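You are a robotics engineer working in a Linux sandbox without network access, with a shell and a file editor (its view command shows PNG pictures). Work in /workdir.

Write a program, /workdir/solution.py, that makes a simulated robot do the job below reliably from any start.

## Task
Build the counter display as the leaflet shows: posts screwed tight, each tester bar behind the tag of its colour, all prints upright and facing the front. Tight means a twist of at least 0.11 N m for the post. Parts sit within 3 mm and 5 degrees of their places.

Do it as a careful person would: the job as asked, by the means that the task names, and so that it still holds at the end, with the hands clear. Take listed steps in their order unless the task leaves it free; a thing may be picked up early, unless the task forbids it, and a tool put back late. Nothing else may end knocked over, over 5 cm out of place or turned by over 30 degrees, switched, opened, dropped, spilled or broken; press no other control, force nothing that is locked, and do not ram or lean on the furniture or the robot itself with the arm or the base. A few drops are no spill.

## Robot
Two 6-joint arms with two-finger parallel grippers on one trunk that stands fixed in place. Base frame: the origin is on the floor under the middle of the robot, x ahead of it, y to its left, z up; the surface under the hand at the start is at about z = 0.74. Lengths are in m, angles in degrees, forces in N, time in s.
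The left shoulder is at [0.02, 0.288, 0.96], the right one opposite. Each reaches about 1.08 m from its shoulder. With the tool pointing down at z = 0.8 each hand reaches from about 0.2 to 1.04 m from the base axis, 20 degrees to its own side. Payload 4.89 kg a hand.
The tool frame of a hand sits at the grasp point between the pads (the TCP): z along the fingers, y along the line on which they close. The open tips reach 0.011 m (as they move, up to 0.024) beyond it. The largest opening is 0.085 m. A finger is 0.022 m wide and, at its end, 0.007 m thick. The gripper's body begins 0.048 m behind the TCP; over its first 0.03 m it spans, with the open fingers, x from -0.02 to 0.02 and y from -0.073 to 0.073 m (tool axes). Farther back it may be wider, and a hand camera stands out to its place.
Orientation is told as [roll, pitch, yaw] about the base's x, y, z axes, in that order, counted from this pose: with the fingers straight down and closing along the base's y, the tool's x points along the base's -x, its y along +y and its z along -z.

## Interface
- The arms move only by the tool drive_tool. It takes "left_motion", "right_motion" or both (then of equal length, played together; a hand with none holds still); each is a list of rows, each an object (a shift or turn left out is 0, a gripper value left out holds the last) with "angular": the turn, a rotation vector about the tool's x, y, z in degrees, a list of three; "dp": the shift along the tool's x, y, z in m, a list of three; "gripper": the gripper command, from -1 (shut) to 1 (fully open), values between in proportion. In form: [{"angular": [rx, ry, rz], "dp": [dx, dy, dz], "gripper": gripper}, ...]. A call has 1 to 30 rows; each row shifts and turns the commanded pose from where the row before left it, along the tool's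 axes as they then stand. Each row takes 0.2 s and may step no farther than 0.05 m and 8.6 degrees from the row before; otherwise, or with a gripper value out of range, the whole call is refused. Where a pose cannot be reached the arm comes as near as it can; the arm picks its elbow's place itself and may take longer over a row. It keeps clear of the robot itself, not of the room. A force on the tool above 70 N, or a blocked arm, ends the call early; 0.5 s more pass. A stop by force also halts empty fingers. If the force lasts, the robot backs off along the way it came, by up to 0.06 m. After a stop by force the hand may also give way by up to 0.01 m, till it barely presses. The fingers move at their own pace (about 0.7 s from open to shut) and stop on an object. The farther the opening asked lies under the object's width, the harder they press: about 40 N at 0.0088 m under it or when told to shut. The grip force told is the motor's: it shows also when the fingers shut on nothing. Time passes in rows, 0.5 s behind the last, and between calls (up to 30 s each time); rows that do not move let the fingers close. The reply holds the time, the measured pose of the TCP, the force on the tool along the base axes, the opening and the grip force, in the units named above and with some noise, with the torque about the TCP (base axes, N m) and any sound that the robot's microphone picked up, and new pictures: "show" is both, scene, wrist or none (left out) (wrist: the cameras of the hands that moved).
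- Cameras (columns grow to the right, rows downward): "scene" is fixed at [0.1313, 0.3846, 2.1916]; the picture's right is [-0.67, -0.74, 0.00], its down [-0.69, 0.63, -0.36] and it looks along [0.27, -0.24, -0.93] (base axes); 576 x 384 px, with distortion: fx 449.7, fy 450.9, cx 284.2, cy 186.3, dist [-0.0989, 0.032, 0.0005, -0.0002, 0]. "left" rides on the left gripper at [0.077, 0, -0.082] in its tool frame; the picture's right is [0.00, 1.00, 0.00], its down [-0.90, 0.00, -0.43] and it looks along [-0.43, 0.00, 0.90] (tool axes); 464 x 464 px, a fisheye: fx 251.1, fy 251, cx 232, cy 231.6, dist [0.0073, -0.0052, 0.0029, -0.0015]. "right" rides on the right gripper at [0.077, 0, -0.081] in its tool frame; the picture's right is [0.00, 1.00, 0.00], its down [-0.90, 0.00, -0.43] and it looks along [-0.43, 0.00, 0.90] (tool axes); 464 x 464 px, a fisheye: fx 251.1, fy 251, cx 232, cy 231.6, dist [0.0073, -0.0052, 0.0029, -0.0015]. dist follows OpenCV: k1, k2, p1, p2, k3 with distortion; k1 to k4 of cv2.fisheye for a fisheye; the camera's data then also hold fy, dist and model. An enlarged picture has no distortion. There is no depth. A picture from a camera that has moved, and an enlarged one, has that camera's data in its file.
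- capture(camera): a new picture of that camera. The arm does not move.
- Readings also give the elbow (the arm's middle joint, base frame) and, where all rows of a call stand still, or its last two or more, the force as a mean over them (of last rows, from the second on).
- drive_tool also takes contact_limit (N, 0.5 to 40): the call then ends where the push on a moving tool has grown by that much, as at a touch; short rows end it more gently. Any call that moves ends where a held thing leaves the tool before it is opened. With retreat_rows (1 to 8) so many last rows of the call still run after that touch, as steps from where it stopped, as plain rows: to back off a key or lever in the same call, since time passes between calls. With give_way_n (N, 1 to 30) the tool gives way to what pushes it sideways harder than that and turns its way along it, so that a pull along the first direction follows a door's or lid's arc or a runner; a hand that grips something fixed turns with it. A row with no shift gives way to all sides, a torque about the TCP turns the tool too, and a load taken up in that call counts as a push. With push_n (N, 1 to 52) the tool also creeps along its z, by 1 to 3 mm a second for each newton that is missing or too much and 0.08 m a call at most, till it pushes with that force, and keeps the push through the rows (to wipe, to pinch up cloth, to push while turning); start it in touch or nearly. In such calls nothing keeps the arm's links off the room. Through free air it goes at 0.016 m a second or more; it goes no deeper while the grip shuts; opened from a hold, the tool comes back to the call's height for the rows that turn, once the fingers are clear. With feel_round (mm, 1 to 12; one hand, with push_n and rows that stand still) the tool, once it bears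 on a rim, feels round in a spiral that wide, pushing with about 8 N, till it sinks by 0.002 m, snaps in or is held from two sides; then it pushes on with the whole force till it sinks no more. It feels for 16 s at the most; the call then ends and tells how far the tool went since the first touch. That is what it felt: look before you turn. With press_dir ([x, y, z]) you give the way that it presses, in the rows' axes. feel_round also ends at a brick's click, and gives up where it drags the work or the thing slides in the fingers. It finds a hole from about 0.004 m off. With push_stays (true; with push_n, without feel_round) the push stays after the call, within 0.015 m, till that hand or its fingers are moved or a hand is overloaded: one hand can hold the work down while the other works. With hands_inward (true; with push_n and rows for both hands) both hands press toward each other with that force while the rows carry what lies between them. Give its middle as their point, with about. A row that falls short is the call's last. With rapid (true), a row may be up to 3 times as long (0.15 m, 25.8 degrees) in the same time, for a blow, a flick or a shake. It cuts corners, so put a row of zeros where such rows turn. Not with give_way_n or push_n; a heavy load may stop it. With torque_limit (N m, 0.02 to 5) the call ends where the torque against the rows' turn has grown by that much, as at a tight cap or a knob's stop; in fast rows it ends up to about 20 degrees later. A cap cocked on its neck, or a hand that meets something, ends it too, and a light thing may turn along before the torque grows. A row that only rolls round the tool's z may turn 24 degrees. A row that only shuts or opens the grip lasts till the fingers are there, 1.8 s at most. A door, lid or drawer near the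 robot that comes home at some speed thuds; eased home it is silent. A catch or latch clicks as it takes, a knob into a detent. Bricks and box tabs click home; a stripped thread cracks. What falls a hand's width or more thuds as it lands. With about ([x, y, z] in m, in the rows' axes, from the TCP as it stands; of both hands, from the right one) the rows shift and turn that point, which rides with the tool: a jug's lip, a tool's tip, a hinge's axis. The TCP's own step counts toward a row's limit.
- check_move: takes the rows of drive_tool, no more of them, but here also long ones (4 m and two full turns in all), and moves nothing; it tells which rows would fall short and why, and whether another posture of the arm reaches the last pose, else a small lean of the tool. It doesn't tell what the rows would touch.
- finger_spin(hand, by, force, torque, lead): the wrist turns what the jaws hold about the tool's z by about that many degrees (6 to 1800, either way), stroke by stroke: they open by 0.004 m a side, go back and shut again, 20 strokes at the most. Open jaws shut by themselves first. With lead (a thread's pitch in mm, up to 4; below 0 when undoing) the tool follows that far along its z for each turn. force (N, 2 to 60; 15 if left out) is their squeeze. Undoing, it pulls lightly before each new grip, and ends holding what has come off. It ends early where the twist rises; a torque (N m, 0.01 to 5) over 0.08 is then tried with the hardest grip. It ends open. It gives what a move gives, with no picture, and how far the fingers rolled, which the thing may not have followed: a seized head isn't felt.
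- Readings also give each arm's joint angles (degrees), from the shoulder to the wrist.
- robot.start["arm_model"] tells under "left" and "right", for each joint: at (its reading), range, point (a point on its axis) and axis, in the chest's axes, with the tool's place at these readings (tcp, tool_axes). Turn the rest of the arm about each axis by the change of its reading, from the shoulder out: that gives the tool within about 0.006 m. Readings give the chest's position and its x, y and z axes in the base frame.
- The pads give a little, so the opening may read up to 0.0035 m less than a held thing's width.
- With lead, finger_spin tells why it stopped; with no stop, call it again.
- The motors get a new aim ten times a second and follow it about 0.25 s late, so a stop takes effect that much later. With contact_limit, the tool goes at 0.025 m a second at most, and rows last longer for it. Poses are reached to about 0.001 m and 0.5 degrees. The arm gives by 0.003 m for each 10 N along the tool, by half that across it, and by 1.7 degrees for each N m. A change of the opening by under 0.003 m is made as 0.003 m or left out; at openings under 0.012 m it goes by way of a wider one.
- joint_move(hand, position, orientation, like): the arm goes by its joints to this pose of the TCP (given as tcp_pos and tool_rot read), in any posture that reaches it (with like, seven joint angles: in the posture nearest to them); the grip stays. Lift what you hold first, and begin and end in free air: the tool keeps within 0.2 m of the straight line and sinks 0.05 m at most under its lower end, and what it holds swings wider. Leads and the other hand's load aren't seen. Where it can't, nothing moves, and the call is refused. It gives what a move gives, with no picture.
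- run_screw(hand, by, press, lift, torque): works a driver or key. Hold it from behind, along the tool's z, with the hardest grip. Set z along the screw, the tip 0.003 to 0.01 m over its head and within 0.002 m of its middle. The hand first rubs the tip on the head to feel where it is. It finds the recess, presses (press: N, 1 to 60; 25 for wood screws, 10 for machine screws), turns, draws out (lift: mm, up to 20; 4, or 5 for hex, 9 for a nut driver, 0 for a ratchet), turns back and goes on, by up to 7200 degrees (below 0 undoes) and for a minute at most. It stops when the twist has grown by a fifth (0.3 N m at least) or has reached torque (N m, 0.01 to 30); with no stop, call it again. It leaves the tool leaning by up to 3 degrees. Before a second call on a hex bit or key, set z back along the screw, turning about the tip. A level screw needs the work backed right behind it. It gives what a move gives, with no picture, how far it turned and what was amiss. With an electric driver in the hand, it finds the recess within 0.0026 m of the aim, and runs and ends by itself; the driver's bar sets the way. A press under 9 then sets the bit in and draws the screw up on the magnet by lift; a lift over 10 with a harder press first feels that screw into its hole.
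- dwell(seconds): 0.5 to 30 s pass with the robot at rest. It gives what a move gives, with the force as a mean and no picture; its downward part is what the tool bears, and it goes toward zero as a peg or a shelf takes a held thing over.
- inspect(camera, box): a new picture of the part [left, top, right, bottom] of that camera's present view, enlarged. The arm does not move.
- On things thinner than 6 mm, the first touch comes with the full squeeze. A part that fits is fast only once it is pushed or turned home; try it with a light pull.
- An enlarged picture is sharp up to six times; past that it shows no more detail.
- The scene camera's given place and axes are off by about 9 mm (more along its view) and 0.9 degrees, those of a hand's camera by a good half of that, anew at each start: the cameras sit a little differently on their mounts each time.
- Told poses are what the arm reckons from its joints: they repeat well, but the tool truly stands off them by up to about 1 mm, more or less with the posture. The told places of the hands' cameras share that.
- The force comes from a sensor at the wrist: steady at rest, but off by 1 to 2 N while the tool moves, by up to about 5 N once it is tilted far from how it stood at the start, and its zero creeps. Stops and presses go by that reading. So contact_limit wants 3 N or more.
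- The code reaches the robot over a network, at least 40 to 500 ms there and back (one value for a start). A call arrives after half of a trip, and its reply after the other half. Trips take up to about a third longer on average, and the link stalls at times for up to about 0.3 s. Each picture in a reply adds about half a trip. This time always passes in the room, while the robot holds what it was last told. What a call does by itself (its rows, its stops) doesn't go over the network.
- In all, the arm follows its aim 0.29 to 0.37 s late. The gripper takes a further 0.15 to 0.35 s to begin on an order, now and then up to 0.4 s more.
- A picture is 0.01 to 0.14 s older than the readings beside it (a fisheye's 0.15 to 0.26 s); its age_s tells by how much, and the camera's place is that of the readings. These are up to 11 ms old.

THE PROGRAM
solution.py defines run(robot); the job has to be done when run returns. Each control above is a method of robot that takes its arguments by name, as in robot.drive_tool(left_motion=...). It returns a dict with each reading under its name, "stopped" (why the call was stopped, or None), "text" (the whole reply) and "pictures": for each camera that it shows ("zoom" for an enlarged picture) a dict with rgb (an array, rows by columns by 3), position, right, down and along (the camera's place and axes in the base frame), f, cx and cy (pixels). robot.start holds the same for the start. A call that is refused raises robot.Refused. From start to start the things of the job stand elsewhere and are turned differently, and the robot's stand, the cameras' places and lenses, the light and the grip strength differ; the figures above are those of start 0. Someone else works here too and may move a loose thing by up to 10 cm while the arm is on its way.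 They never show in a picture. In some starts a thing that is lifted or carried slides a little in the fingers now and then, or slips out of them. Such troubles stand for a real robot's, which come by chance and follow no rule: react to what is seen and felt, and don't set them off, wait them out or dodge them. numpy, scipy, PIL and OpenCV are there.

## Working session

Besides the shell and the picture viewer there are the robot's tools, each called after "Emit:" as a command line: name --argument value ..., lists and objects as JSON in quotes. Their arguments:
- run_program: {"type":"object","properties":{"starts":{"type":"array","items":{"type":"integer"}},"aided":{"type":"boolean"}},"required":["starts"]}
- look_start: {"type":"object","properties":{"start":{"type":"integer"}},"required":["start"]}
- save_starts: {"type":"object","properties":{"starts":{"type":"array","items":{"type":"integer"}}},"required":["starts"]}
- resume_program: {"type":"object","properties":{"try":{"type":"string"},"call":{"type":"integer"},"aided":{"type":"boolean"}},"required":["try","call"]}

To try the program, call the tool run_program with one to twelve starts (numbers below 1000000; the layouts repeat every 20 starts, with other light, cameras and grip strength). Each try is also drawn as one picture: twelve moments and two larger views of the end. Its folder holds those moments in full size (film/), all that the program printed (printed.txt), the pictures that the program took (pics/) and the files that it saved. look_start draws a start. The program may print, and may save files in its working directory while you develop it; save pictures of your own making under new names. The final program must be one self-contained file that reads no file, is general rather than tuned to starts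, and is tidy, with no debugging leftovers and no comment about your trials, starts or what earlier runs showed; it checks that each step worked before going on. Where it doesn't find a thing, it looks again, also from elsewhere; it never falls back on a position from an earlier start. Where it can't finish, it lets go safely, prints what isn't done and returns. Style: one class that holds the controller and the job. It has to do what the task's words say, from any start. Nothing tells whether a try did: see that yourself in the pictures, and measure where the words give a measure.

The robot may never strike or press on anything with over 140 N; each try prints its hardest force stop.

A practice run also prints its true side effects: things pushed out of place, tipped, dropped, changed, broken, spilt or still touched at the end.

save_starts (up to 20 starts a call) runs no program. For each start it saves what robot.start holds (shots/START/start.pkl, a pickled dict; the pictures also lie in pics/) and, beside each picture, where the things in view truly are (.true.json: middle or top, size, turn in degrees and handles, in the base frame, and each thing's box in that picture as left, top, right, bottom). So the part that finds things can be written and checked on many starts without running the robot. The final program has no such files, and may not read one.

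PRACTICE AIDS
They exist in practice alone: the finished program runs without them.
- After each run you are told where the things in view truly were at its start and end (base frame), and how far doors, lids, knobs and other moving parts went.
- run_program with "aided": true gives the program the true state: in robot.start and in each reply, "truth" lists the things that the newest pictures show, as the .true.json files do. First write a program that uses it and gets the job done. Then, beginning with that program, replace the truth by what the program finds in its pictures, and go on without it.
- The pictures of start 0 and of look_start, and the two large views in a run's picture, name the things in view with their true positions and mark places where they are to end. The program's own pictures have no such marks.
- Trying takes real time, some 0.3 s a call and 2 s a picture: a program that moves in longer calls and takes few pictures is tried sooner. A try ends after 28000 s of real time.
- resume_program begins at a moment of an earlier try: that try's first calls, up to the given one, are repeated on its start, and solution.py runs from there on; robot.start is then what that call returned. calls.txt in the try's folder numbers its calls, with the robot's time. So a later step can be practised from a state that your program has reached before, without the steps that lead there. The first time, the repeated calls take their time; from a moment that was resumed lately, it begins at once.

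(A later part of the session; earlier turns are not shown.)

View /workdir/tmp/a.png

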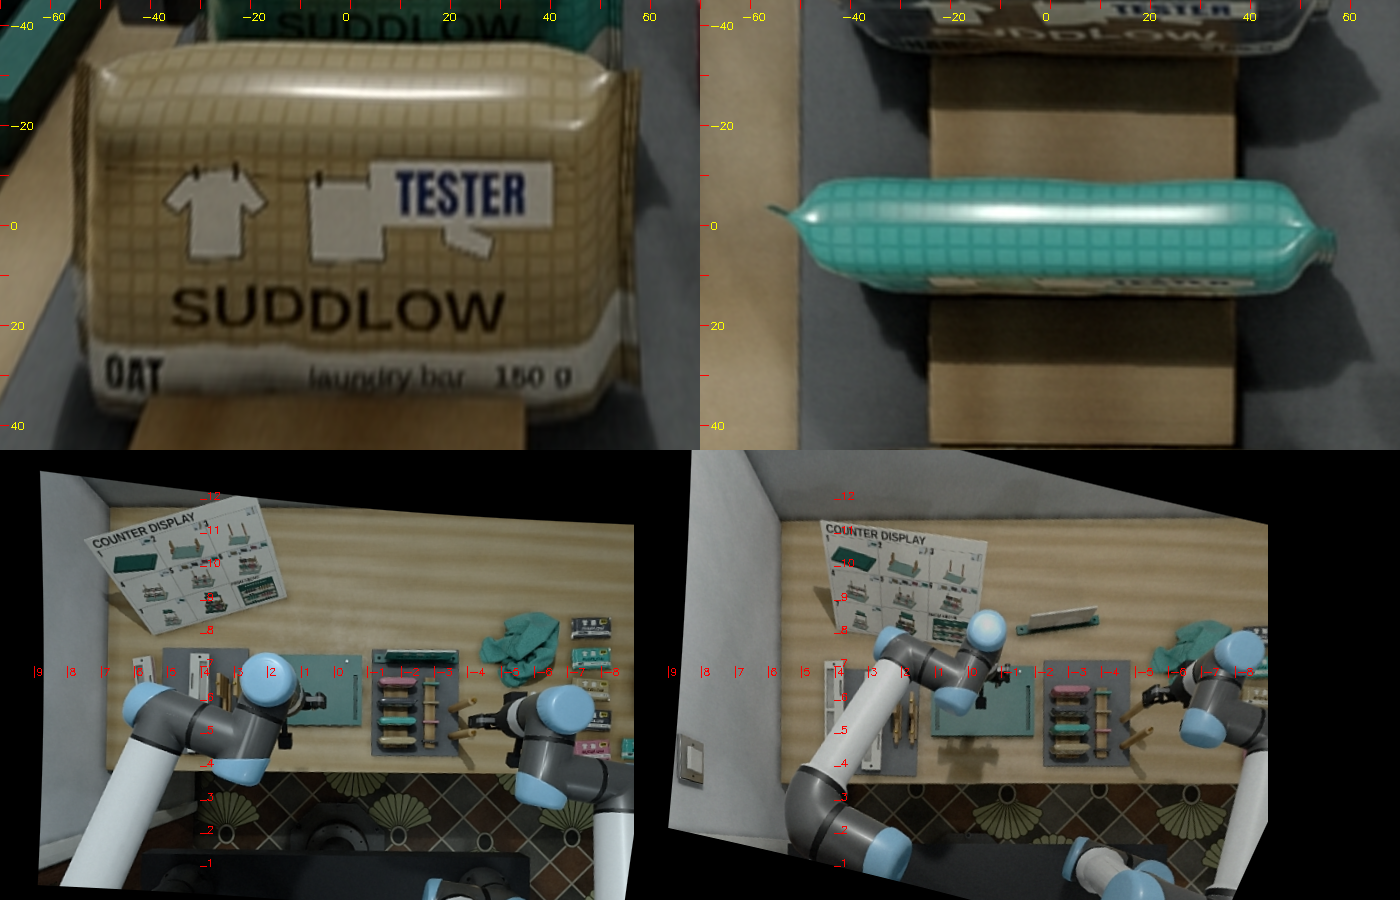

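```bash
cd /workdir && ls -la . tmp runs && cat tmp/lib.py && cat tmp/meas.py && cat solution.py
```

```text
.:
total 32
drwxr-xr-x  7 agent agent 4096 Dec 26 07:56 .
drwxr-xr-x 22 root  root  4096 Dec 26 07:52 ..
drwxr-xr-x  2 agent agent 4096 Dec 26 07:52 pics
drwxr-xr-x 10 agent agent 4096 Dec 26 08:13 runs
drwxr-xr-x 22 agent agent 4096 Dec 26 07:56 shots
-rw-r--r--  1 agent agent 2729 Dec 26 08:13 solution.py
drwxr-xr-x  3 agent agent 4096 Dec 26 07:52 start0
drwxr-xr-x  2 agent agent 4096 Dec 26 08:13 tmp

runs:
total 40
drwxr-xr-x 10 agent agent 4096 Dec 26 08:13 .
drwxr-xr-x  7 agent agent 4096 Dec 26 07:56 ..
drwxr-xr-x  3 agent agent 4096 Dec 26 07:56 002_start1
drwxr-xr-x  4 agent agent 4096 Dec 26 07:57 003_start0
drwxr-xr-x  4 agent agent 4096 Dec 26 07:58 004_start0
drwxr-xr-x  4 agent agent 4096 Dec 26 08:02 005_start0
drwxr-xr-x  4 agent agent 4096 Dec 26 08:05 006_start0
drwxr-xr-x  4 agent agent 4096 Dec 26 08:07 007_start0
drwxr-xr-x  4 agent agent 4096 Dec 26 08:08 008_start0
drwxr-xr-x  4 agent agent 4096 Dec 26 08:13 009_start0

tmp:
total 63240
drwxr-xr-x 2 agent agent     4096 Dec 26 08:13 .
drwxr-xr-x 7 agent agent     4096 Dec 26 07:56 ..
-rw-r--r-- 1 agent agent  1327894 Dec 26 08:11 a.png
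-rw-r--r-- 1 agent agent  2773867 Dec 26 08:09 b.png
-rw-r--r-- 1 agent agent  1267779 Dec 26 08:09 c.png
-rw-r--r-- 1 agent agent  1424140 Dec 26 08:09 d.png
-rw-r--r-- 1 agent agent 33611757 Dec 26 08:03 geo.pkl
-rw-r--r-- 1 agent agent  3315562 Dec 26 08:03 left.png
-rw-r--r-- 1 agent agent     1867 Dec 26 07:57 lib.py
-rw-r--r-- 1 agent agent      639 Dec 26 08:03 m1.py
-rw-r--r-- 1 agent agent      620 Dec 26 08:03 m2.py
-rw-r--r-- 1 agent agent     1670 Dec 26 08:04 m3.py
-rw-r--r-- 1 agent agent     1460 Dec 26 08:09 m4.py
-rw-r--r-- 1 agent agent     1881 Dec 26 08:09 m5.py
-rw-r--r-- 1 agent agent     2888 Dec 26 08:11 m6.py
-rw-r--r-- 1 agent agent     2106 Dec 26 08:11 m7.py
-rw-r--r-- 1 agent agent      742 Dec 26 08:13 m8.py
-rw-r--r-- 1 agent agent  5555670 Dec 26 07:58 m_left.png
-rw-r--r-- 1 agent agent  5418515 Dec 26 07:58 m_right.png
-rw-r--r-- 1 agent agent  3231647 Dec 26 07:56 m_scene0.png
-rw-r--r-- 1 agent agent  3152858 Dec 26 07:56 m_scene1.png
-rw-r--r-- 1 agent agent   707453 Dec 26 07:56 m_scene2.png
-rw-r--r-- 1 agent agent     3644 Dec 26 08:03 meas.py
-rw-r--r-- 1 agent agent      369 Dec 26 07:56 mont.py
-rw-r--r-- 1 agent agent      357 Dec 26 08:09 mount0.pkl
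-rw-r--r-- 1 agent agent  1850741 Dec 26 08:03 right.png
-rw-r--r-- 1 agent agent      598 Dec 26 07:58 tile.py
-rw-r--r-- 1 agent agent   333216 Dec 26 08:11 w16.png
-rw-r--r-- 1 agent agent   353007 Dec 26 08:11 w3.png
-rw-r--r-- 1 agent agent   345588 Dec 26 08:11 w9.png
import numpy as np, cv2, pickle
from scipy.spatial.transform import Rotation as Rot
R0=np.diag([-1.,1.,-1.])
def rpy2R(r): return Rot.from_euler('xyz',r,degrees=True).as_matrix()@R0
def R2rpy(R): return Rot.from_matrix(R@R0.T).as_euler('xyz',degrees=True)
class X:
    def __init__(s,robot):
        s.r=robot; s.last=robot.start
        s.cmd={h:(np.array(robot.start[h+'_tcp_pos']),rpy2R(robot.start[h+'_tool_rot'])) for h in('left','right')}
    def rows(s,h,p,R,step=0.04,ang=7):
        p0,Ra=s.cmd[h]
        rv=Rot.from_matrix(Ra.T@R).as_rotvec(degrees=True)
        n=int(max(1,np.ceil(np.linalg.norm(p-p0)/step),np.ceil(np.linalg.norm(rv)/ang)))
        out=[];Rc=Ra
        for i in range(n):
            out.append({'dp':list(Rc.T@(p-p0)/n),'angular':list(rv/n)})
            Rc=Rc@Rot.from_rotvec(rv/n,degrees=True).as_matrix()
        return out
    def go(s,h,p,rpy=(0,0,0),**k):
        p=np.array(p,float);R=rpy2R(rpy)
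        rows=s.rows(h,p,R)
        for i in range(0,len(rows),30):
            s.last=s.r.drive_tool(**{h+'_motion':rows[i:i+30]},**k)
        s.cmd[h]=(p,R)
        print(h,p,rpy,'->',s.last[h+'_tcp_pos'],s.last[h+'_tool_rot'],s.last['stopped'])
        return s.last
def proj(pic,P):
    P=np.atleast_2d(P)-pic['position']
    c=np.stack([P@pic['right'],P@pic['down'],P@pic['along']],1)
    if pic.get('model')=='fisheye':
        r=np.hypot(c[:,0],c[:,1])+1e-12; th=np.arctan2(r,c[:,2]); k=pic['dist']
        td=th*(1+k[0]*th**2+k[1]*th**4+k[2]*th**6+k[3]*th**8)
        return np.stack([pic['cx']+pic['f']*td*c[:,0]/r,pic['cy']+pic['fy']*td*c[:,1]/r],1)
    return np.stack([pic['cx']+pic['f']*c[:,0]/c[:,2],pic['cy']+pic.get('fy',pic['f'])*c[:,1]/c[:,2]],1)
def zoomat(robot,cam,pic,P,half):
    u,v=proj(pic,P)[0]
    return robot.inspect(camera=cam,box=[int(u-half),int(v-half),int(u+half),int(v+half)])['pictures']['zoom']
import sys; sys.path.insert(0,'/workdir/tmp')
from lib import *
from scipy.optimize import least_squares
from scipy.ndimage import map_coordinates
def camof(d,m,key='zoom'):
    pic=d[key]; Rt=rpy2R(d['rot'])
    dR=Rt@Rot.from_rotvec(m[3:]).as_matrix()@Rt.T
    o=dict(pic); o['position']=pic['position']+Rt@m[:3]
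    for k in('right','down','along'): o[k]=dR@pic[k]
    return o
def rect(x0,x1,y0,y1,z): 
    c=[(x0,y0,z),(x1,y0,z),(x1,y1,z),(x0,y1,z)]
    return [(c[i],c[(i+1)%4]) for i in range(4)]
def samp(edges,n=12):
    P=[];T=[]
    for a,b in edges:
        a=np.array(a,float);b=np.array(b,float)
        t=(np.arange(n)+1)/(n+1)
        P.append(a+t[:,None]*(b-a));T.append(np.tile((b-a)/np.linalg.norm(b-a),(n,1)))
    return np.vstack(P),np.vstack(T)
def circ(x,y,z,r,n=16):
    a=np.arange(n)*2*np.pi/n
    return np.c_[x+r*np.cos(a),y+r*np.sin(a),np.full(n,z)],np.c_[-np.sin(a),np.cos(a),0*a]
def cat(*L): return np.vstack([l[0] for l in L]),np.vstack([l[1] for l in L])
def place(PT,pose):
    R=Rot.from_rotvec([0,0,pose[3]]).as_matrix() if len(pose)==4 else Rot.from_rotvec([0,0,pose[3]]).as_matrix()@Rot.from_rotvec([pose[4],pose[5],0]).as_matrix()
    return PT[0]@R.T+pose[:3],PT[1]@R.T
def search(d,cam,P,T,rad):
    if 'img' not in d: d['img']=cv2.GaussianBlur(d['zoom']['rgb'].astype(np.float32),(0,0),0.6)
    u=proj(cam,P);t=proj(cam,P+1e-4*T)-u;t/=np.linalg.norm(t,axis=1)[:,None]+1e-12;n=t[:,::-1]*[1,-1]
    s=np.arange(-rad-1,rad+1.01,0.5)
    g=0
    for k in(-1.5,0,1.5):
        q=(u[:,None]+s[None,:,None]*n[:,None]+k*t[:,None]).astype(np.float32)
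        g=g+cv2.remap(d['img'],q[...,0],q[...,1],cv2.INTER_CUBIC)
    g=np.linalg.norm(g[:,2:]-g[:,:-2],axis=2)/3; s=s[1:-1]
    w=g*np.exp(-0.5*(s/rad)**2)
    pk=(g[:,1:-1]>=g[:,:-2])&(g[:,1:-1]>=g[:,2:])
    i=np.argmax(w[:,1:-1]*pk,1)+1; r=np.arange(len(u))
    a,b,c=g[r,i-1],g[r,i],g[r,i+1]
    off=s[i]+0.25*np.clip((a-c)/(a-2*b+c-1e-9),-2,2)
    ok=pk[r,i-1]&(b>3)&(u>3).all(1)&(u<460).all(1)
    return u+off[:,None]*n,n,ok
def fit(views,model,x0,rads=(10,6,3,2,2),verbose=True):
    # model(x,d)->(cam,P,T)
    x=np.array(x0,float)
    for rad in rads:
        M=[search(d,*model(x,d),rad) for d in views]
        def res(x):
            o=[]
            for d,(q,n,ok) in zip(views,M):
                cam,P,T=model(x,d); o.append((((proj(cam,P)-q)*n).sum(1))[ok])
            return np.concatenate(o+[(x-x0)/0.02*0.1])
        r=least_squares(res,x,loss='cauchy',f_scale=max(0.3,rad/6),x_scale=1e-3,diff_step=None,max_nfev=15); x=r.x
    if verbose: print('n',len(r.fun),'med',np.median(abs(r.fun)).round(3),'inl',(abs(r.fun)<0.7).mean().round(2))
    return x
def draw(views,model,x,out,cols=3,sc=1.4):
    ims=[]
    for d in views:
        cam,P,T=model(x,d); im=cv2.resize(d['zoom']['rgb'][...,::-1],None,fx=sc,fy=sc,interpolation=cv2.INTER_CUBIC)
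        for u in (proj(cam,P)+.5)*sc-.5: cv2.circle(im,(int(u[0]*16),int(u[1]*16)),12,(0,0,255),-1,cv2.LINE_AA,4)
        ims.append(im[::-1,::-1])
    while len(ims)%cols: ims.append(ims[0]*0)
    cv2.imwrite(out,np.vstack([np.hstack(ims[i:i+cols]) for i in range(0,len(ims),cols)]))
def ortho(cam,O,ex,ey,w,h,res=0.00025):
    a,b=np.meshgrid(np.arange(-w/2,w/2,res),np.arange(-h/2,h/2,res))
    P=np.array(O)+a.reshape(-1,1)*ex+b.reshape(-1,1)*ey
    u=proj(cam,P).reshape(a.shape+(2,)).astype(np.float32)
    return cv2.remap(cam['rgb'][...,::-1].copy(),u[...,0],u[...,1],cv2.INTER_CUBIC)
D=pickle.load(open('/workdir/tmp/geo.pkl','rb'))
def V(name,hand=None): return [d for d in D if d['name']==name and hand in(None,d['hand'])]
np.set_printoptions(precision=2,suppress=True,linewidth=160)
import numpy as np, cv2, pickle
from scipy.spatial.transform import Rotation as Rot
R0=np.diag([-1.,1.,-1.])
def rpy2R(r): return Rot.from_euler('xyz',r,degrees=True).as_matrix()@R0
def R2rpy(R): return Rot.from_matrix(R@R0.T).as_euler('xyz',degrees=True)
class X:
    def __init__(s,robot):
        s.r=robot; s.last=robot.start
        s.cmd={h:(np.array(robot.start[h+'_tcp_pos']),rpy2R(robot.start[h+'_tool_rot'])) for h in('left','right')}
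    def rows(s,h,p,R,step=0.04,ang=7):
        p0,Ra=s.cmd[h]
        rv=Rot.from_matrix(Ra.T@R).as_rotvec(degrees=True)
        n=int(max(1,np.ceil(np.linalg.norm(p-p0)/step),np.ceil(np.linalg.norm(rv)/ang)))
        out=[];Rc=Ra
        for i in range(n):
            out.append({'dp':list(Rc.T@(p-p0)/n),'angular':list(rv/n)})
            Rc=Rc@Rot.from_rotvec(rv/n,degrees=True).as_matrix()
        return out
    def go(s,h,p,rpy=(0,0,0),**k):
        p=np.array(p,float);R=rpy2R(rpy)
        rows=s.rows(h,p,R)
        for i in range(0,len(rows),30):
            s.last=s.r.drive_tool(**{h+'_motion':rows[i:i+30]},**k)
        s.cmd[h]=(p,R)
        print(h,p,rpy,'->',s.last[h+'_tcp_pos'],s.last[h+'_tool_rot'],s.last['stopped'])
        return s.last
def proj(pic,P):
    P=np.atleast_2d(P)-pic['position']
    c=np.stack([P@pic['right'],P@pic['down'],P@pic['along']],1)
    if pic.get('model')=='fisheye':
        r=np.hypot(c[:,0],c[:,1])+1e-12; th=np.arctan2(r,c[:,2]); k=pic['dist']
        td=th*(1+k[0]*th**2+k[1]*th**4+k[2]*th**6+k[3]*th**8)
        return np.stack([pic['cx']+pic['f']*td*c[:,0]/r,pic['cy']+pic['fy']*td*c[:,1]/r],1)
    return np.stack([pic['cx']+pic['f']*c[:,0]/c[:,2],pic['cy']+pic.get('fy',pic['f'])*c[:,1]/c[:,2]],1)
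def zoomat(robot,cam,pic,P,half):
    u,v=proj(pic,P)[0]
    return robot.inspect(camera=cam,box=[int(u-half),int(v-half),int(u+half),int(v+half)])['pictures']['zoom']
def run(robot):
    x=X(robot); data=[]
    x.go('left',[0.62,0.05,1.0],(0,0,90))
    x.go('right',[0.62,-0.33,1.08],(0,0,0))
    x.go('right',[0.62,-0.36,1.1],(60,0,0))
    for g,yaw in((1,90),(-.5,90),(-.5,0)):
        x.go('left',[0.62,0.05,1.0],(0,0,yaw))
        r=robot.drive_tool(left_motion=[{'gripper':g}]+[{}]*2,right_motion=[{}]*3,show='wrist')
        z=zoomat(robot,'right',r['pictures']['right'],[0.62,0.05,1.13],110)
        data.append(dict(zoom=z,fish=r['pictures']['left'],rot=r['right_tool_rot'],r={k:v for k,v in r.items() if k not in('pictures','truth')}))
    pickle.dump(data,open('grip.pkl','wb'))
    x.go('left',[0.6,0.5,1.0],(60,0,0))
    robot.drive_tool(left_motion=[{'gripper':-1}])
    R=rpy2R((60,0,0))
    r=robot.drive_tool(left_motion=[{'dp':list(R.T@[0,.005,0])}]*30,contact_limit=4)
    print(r['left_tcp_pos'],r['stopped'])
```

View /workdir/start0/pics/000_scene.png

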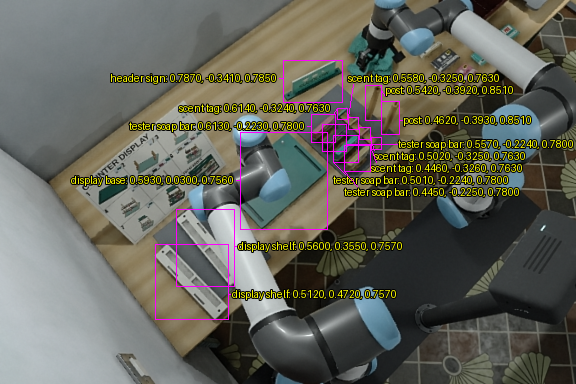

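View /workdir/tmp/left.png

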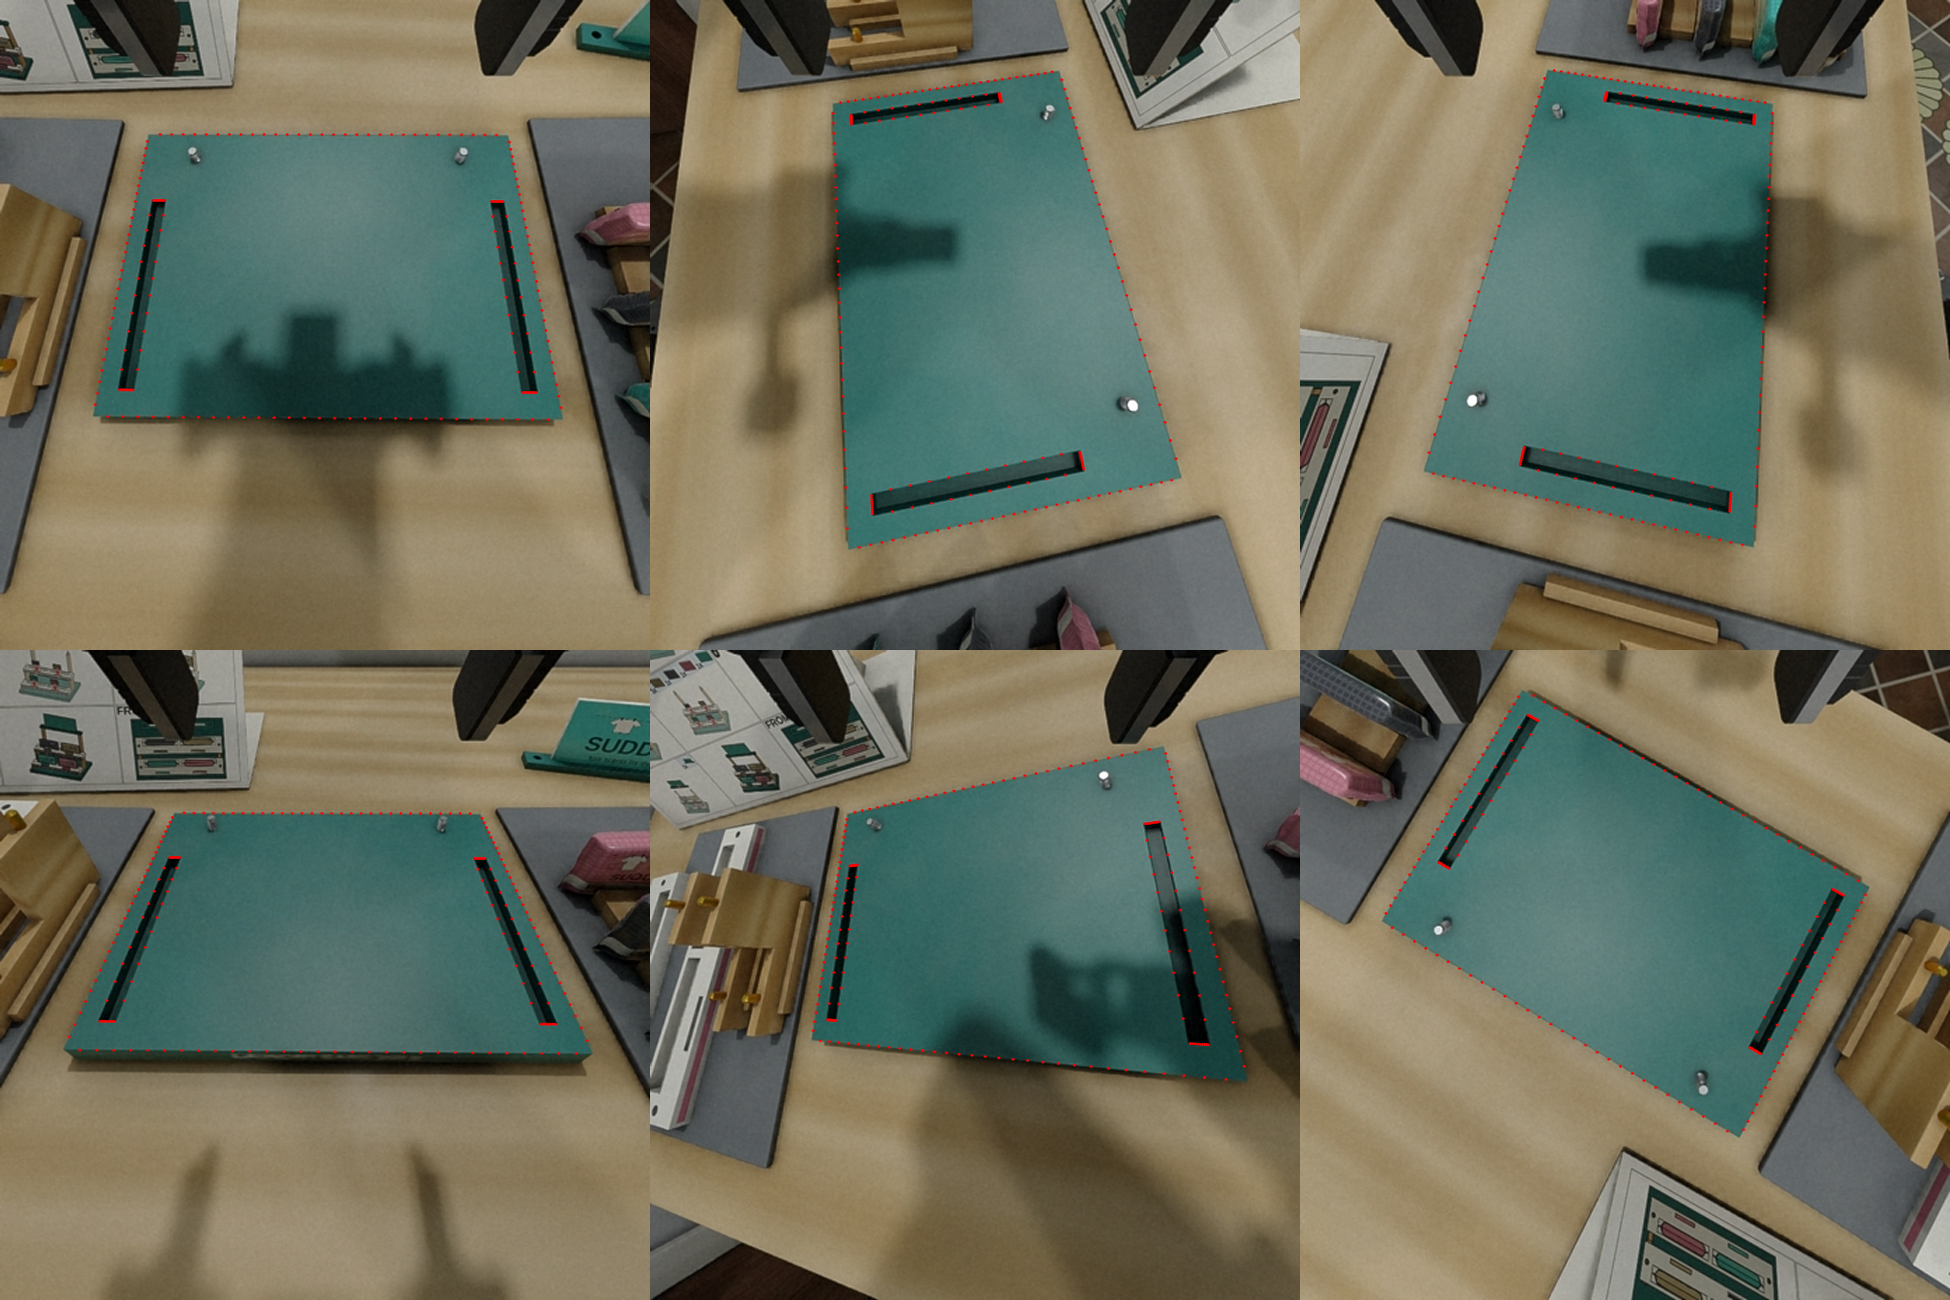

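View /workdir/tmp/right.png

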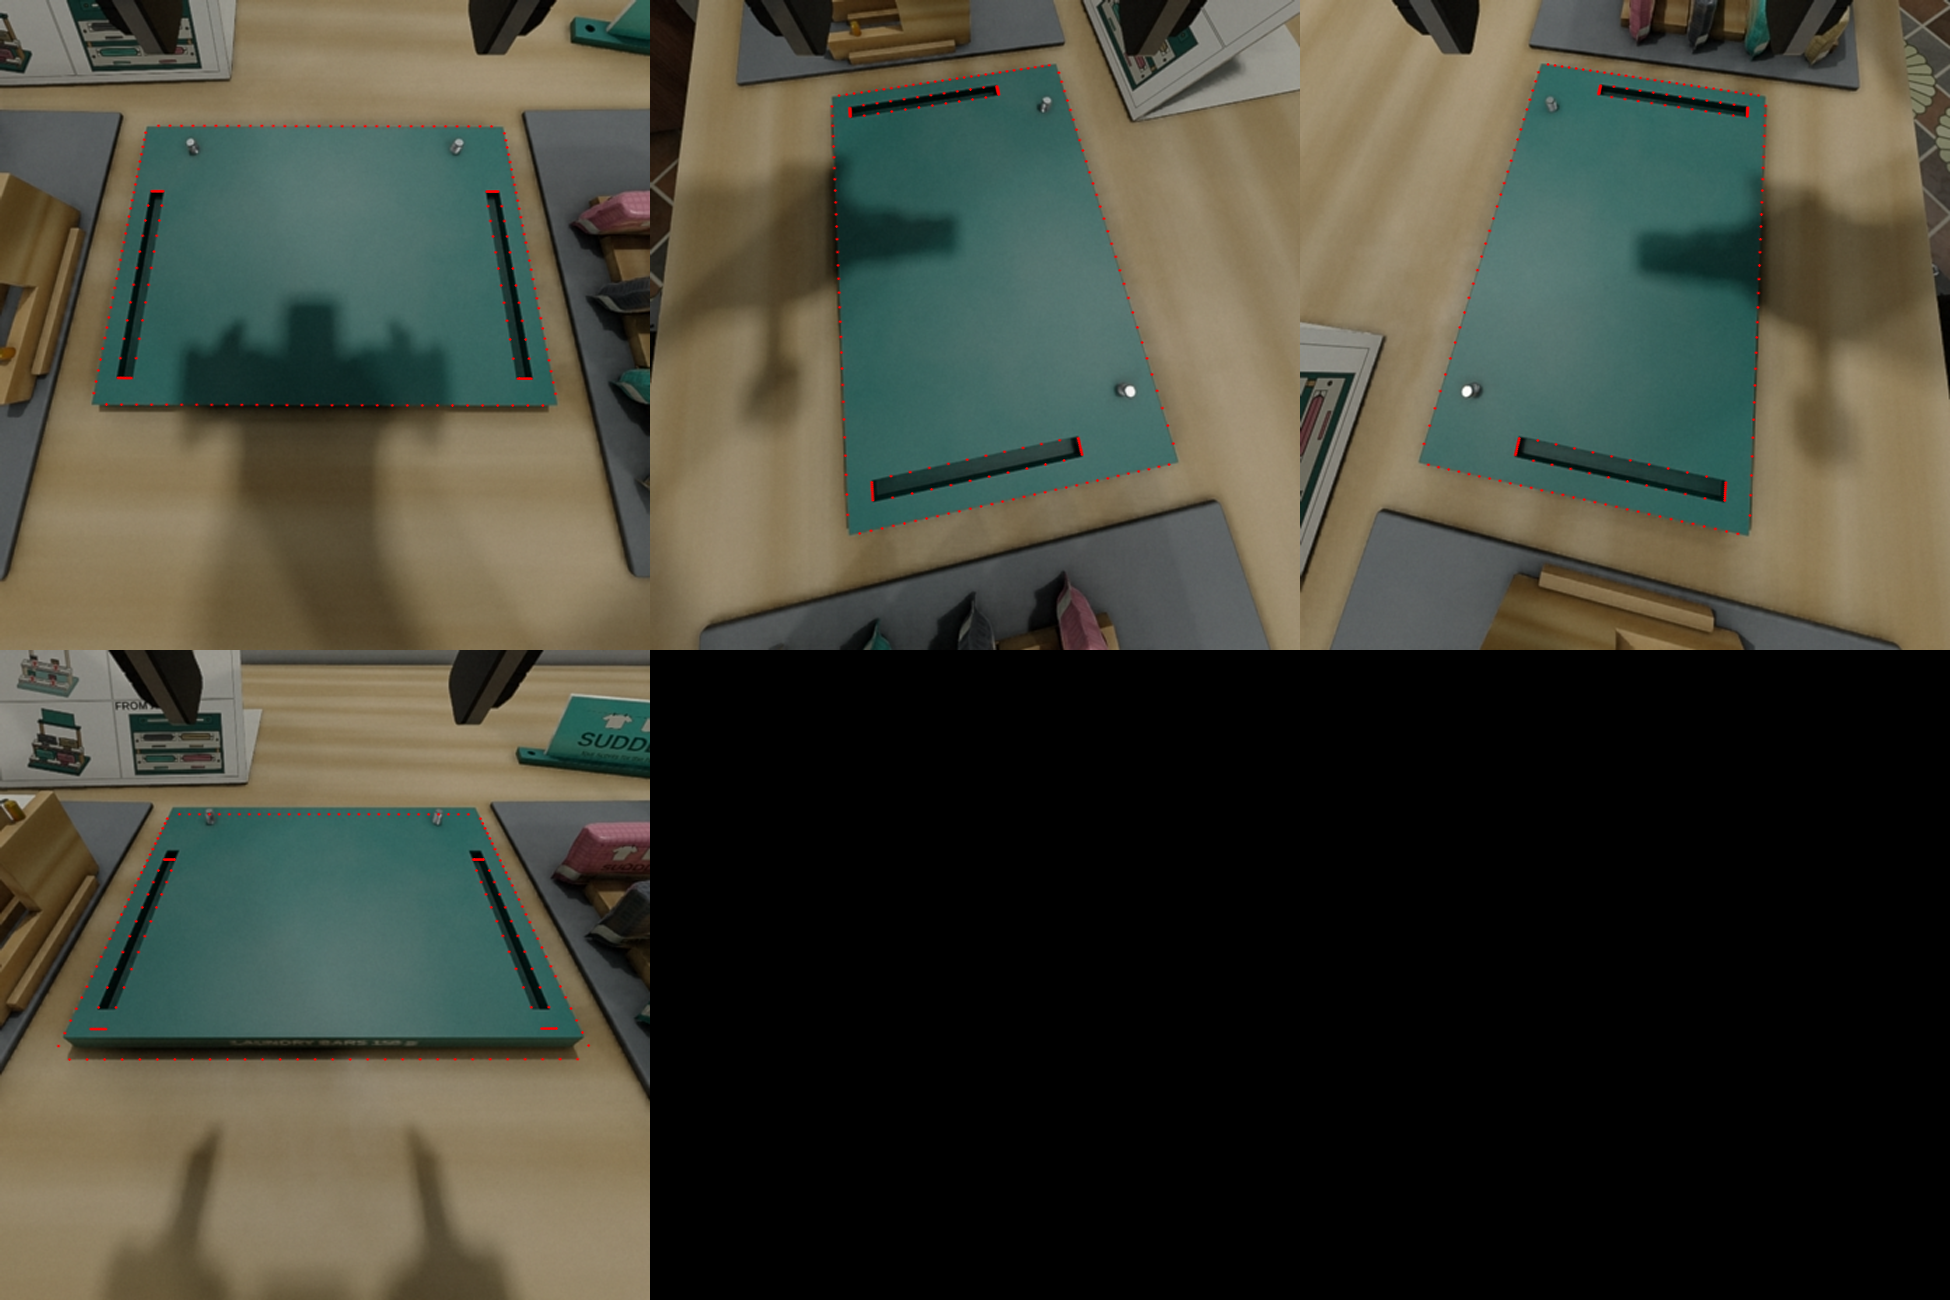

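```bash
cd /workdir && cat tmp/m7.py && ls shots/0 shots/0/pics && cat shots/0/pics/000_scene.true.json | head -80; ls runs/00*/pics | head -80
```

```text
from meas import *
import json,glob
def truth(i):
    th={}
    for f in glob.glob(f'/workdir/shots/{i}/pics/*.true.json'):
        for t in json.load(open(f))['things']: th[(t['name'],tuple(t['centre']))]=t
    return [th[k] for k in sorted(th)]
if __name__=='__main__':
  R={}
  for i in range(20):
    S=pickle.load(open(f'shots/{i}/start.pkl','rb')); T=truth(i)
    g=lambda n:[t for t in T if t['name']==n]
    bars=[np.array(t['centre']) for t in g('tester soap bar')]; base=bars[0]+[.15,.255,0]; base[2]=.758
    def col(h,P,k=1):
        p=S['pictures'][h]; u=proj(p,P).round().astype(int); u=u[(u>2).all(1)&(u<461).all(1)]
        if not len(u): return np.full(3,np.nan)
        return np.median(np.vstack([p['rgb'][v-k:v+k+1,w-k:w+k+1].reshape(-1,3) for w,v in u]),0)+4.
    def f(c): return np.array([np.log(c[0]/c[1]),np.log(c[2]/c[1]),np.log(c[1])])
    rs=np.random.default_rng(0)
    for h in('left','right'):
        tab=f(col(h,np.array([[base[0]-.15,base[1]+y,.74] for y in np.linspace(-.15,.15,20)]+[[base[0]+.14,base[1]+y,.74] for y in np.linspace(-.15,.1,20)] if h=='left' else [[base[0]+x,base[1]-.52,.74] for x in np.linspace(-.15,0,20)])))
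        R.setdefault('table '+h,[]).append(tab)
        def add(n,P,k=1): R.setdefault(n,[]).append(f(col(h,np.array(P),k))-tab)
        if h=='left':
            add('base',base+rs.uniform(-.08,.08,(30,3))*[1,1,0])
            for t in g('display shelf'): add('shelf',[np.array(t['centre'])+[np.cos(np.radians(t['yaw']))*s,np.sin(np.radians(t['yaw']))*s,.009] for s in np.linspace(-.13,.13,20)])
            for t in g('stepped cheek'): add('cheek',[np.array(t['centre'])+[s,0,.03] for s in np.linspace(.01,.06,5)])
        else:
            add('board',[bars[0]+[x,-.135,-.032] for x in np.linspace(.15,.25,10)])
            for n,b in zip(('oat','mint','char','rose'),bars): add(n,[b+[0,y,.028] for y in np.linspace(-.04,.04,10)])
            for t in g('post'): add('post',[np.array(t['centre'])+[0,0,z] for z in np.linspace(-.05,.08,10)])
  for n,v in R.items(): print('%-12s'%n,np.nanpercentile(v,[5,50,95],axis=0).T.round(2).tolist())
shots/0:
pics
start.pkl

shots/0/pics:
000_left.json
000_left.png
000_left.true.json
000_right.json
000_right.png
000_right.true.json
000_scene.json
000_scene.png
000_scene.true.json
{"time_s": 0.0, "things": [{"name": "stepped cheek", "centre": [0.558, 0.281, 0.801], "size": [0.01, 0.132, 0.102], "yaw": -91.0, "tilt": 0, "foot_top_z": [0.75, 0.852]}, {"name": "stepped cheek", "centre": [0.557, 0.234, 0.801], "size": [0.01, 0.132, 0.102], "yaw": -91.0, "tilt": 0, "foot_top_z": [0.75, 0.852]}, {"name": "display shelf", "centre": [0.512, 0.472, 0.757], "size": [0.292, 0.056, 0.018], "yaw": -176.0, "tilt": 0, "foot_top_z": [0.748, 0.766], "box": [155, 244, 228, 319]}, {"name": "tester soap bar", "centre": [0.501, -0.224, 0.78], "size": [0.115, 0.061, 0.021], "yaw": -89.0, "tilt": 90, "foot_top_z": [0.75, 0.811], "box": [333, 135, 358, 162]}, {"name":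 "scent tag", "centre": [0.614, -0.324, 0.763], "size": [0.046, 0.006, 0.027], "yaw": -89.0, "tilt": 0, "foot_top_z": [0.75, 0.777], "box": [337, 108, 347, 119]}, {"name": "tester soap bar", "centre": [0.613, -0.223, 0.78], "size": [0.115, 0.061, 0.021], "yaw": -89.0, "tilt": 90, "foot_top_z": [0.75, 0.811], "box": [311, 114, 335, 142]}, {"name": "scent tag", "centre": [0.502, -0.325, 0.763], "size": [0.046, 0.006, 0.027], "yaw": -89.0, "tilt": 0, "foot_top_z": [0.75, 0.777], "box": [359, 127, 370, 139]}, {"name": "display shelf", "centre": [0.56, 0.355, 0.757], "size": [0.292, 0.056, 0.018], "yaw": -1.0, "tilt": 0, "foot_top_z": [0.748, 0.766], "box": [176, 209, 234, 286]}, {"name": "tester soap bar", "centre": [0.557, -0.224, 0.78], "size": [0.115, 0.061, 0.021], "yaw": -89.0, "tilt": 90, "foot_top_z": [0.75, 0.811], "box": [322, 124, 346, 151]}, {"name": "scent tag", "centre": [0.446, -0.326, 0.763], "size": [0.046, 0.006, 0.027], "yaw": -89.0, "tilt": 0, "foot_top_z": [0.75, 0.777], "box": [371, 137, 381, 149]}, {"name": "tester soap bar", "centre": [0.445, -0.225, 0.78], "size": [0.115, 0.061, 0.021], "yaw": -89.0, "tilt": 90, "foot_top_z": [0.75, 0.811], "box": [344, 145, 370, 171]}, {"name": "scent tag", "centre": [0.558, -0.325, 0.763], "size": [0.046, 0.006, 0.027], "yaw": -89.0, "tilt": 0, "foot_top_z": [0.75, 0.777], "box": [348, 117, 358, 129]}, {"name": "header sign", "centre": [0.787, -0.341, 0.785], "size": [0.248, 0.026, 0.091], "yaw": -102.0, "tilt": 0, "foot_top_z": [0.74, 0.831], "box": [283, 60, 342, 102]}, {"name": "post", "centre": [0.462, -0.393, 0.851], "size": [0.022, 0.022, 0.206], "yaw": 91.0, "tilt": 0, "foot_top_z": [0.748, 0.954], "box": [381, 101, 399, 134]}, {"name": "post", "centre": [0.542, -0.392, 0.851], "size": [0.022, 0.022, 0.206],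 "yaw": 91.0, "tilt": 0, "foot_top_z": [0.748, 0.954], "box": [365, 85, 381, 120]}, {"name": "display base", "centre": [0.593, 0.03, 0.756], "size": [0.31, 0.208, 0.032], "yaw": -90.0, "tilt": 0, "foot_top_z": [0.74, 0.772], "box": [240, 132, 327, 229]}]}runs/002_start1/pics:
000_left.json
000_left.png
000_right.json
000_right.png
000_scene.json
000_scene.png

runs/003_start0/pics:
000_left.json
000_left.png
000_right.json
000_right.png
000_scene.json
000_scene.png
002_left.json
002_left.png
003_zoom.json
003_zoom.png
004_zoom.json
004_zoom.png
005_zoom.json
005_zoom.png
006_zoom.json
006_zoom.png
007_zoom.json
007_zoom.png
008_zoom.json
008_zoom.png

runs/004_start0/pics:
000_left.json
000_left.png
000_right.json
000_right.png
000_scene.json
000_scene.png
002_left.json
002_left.png
003_zoom.json
003_zoom.png
004_zoom.json
004_zoom.png
005_zoom.json
005_zoom.png
006_zoom.json
006_zoom.png
007_zoom.json
007_zoom.png
008_zoom.json
008_zoom.png
009_zoom.json
009_zoom.png
010_zoom.json
010_zoom.png
011_zoom.json
011_zoom.png
014_left.json
014_left.png
015_zoom.json
015_zoom.png
016_zoom.json
016_zoom.png
017_zoom.json
017_zoom.png
019_left.json
019_left.png
020_zoom.json
020_zoom.png
023_left.json
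023_left.png
024_zoom.json
024_zoom.png
025_zoom.json
025_zoom.png
028_right.json
028_right.png
029_zoom.json
029_zoom.png
030_zoom.json
```

```bash
cd /workdir && cat > tmp/v1.py <<'E'
from meas import *
ims=[]
for d in D:
    if d['name']!='base':
        im=d['zoom']['rgb'][::-1,::-1,::-1].copy(); cv2.putText(im,d['name']+' '+d['hand'],(5,20),0,.6,(0,255,255),2); ims.append(im)
        print(d['name'],d['hand'],d['tcp'],d['rot'],d['zoom']['f'])
while len(ims)%4: ims.append(ims[0]*0)
cv2.imwrite('tmp/a.png',np.vstack([np.hstack(ims[i:i+4]) for i in range(0,len(ims),4)]))
E
PYTHONPATH=tmp python3 tmp/v1.py
```

```text
Traceback (most recent call last):
  File "/workdir/tmp/v1.py", line 1, in <module>
    from meas import *
  File "/workdir/tmp/meas.py", line 2, in <module>
    from lib import *
  File "/workdir/tmp/lib.py", line 1, in <module>
    import numpy as np, cv2, pickle
ModuleNotFoundError: No module named 'cv2'
```

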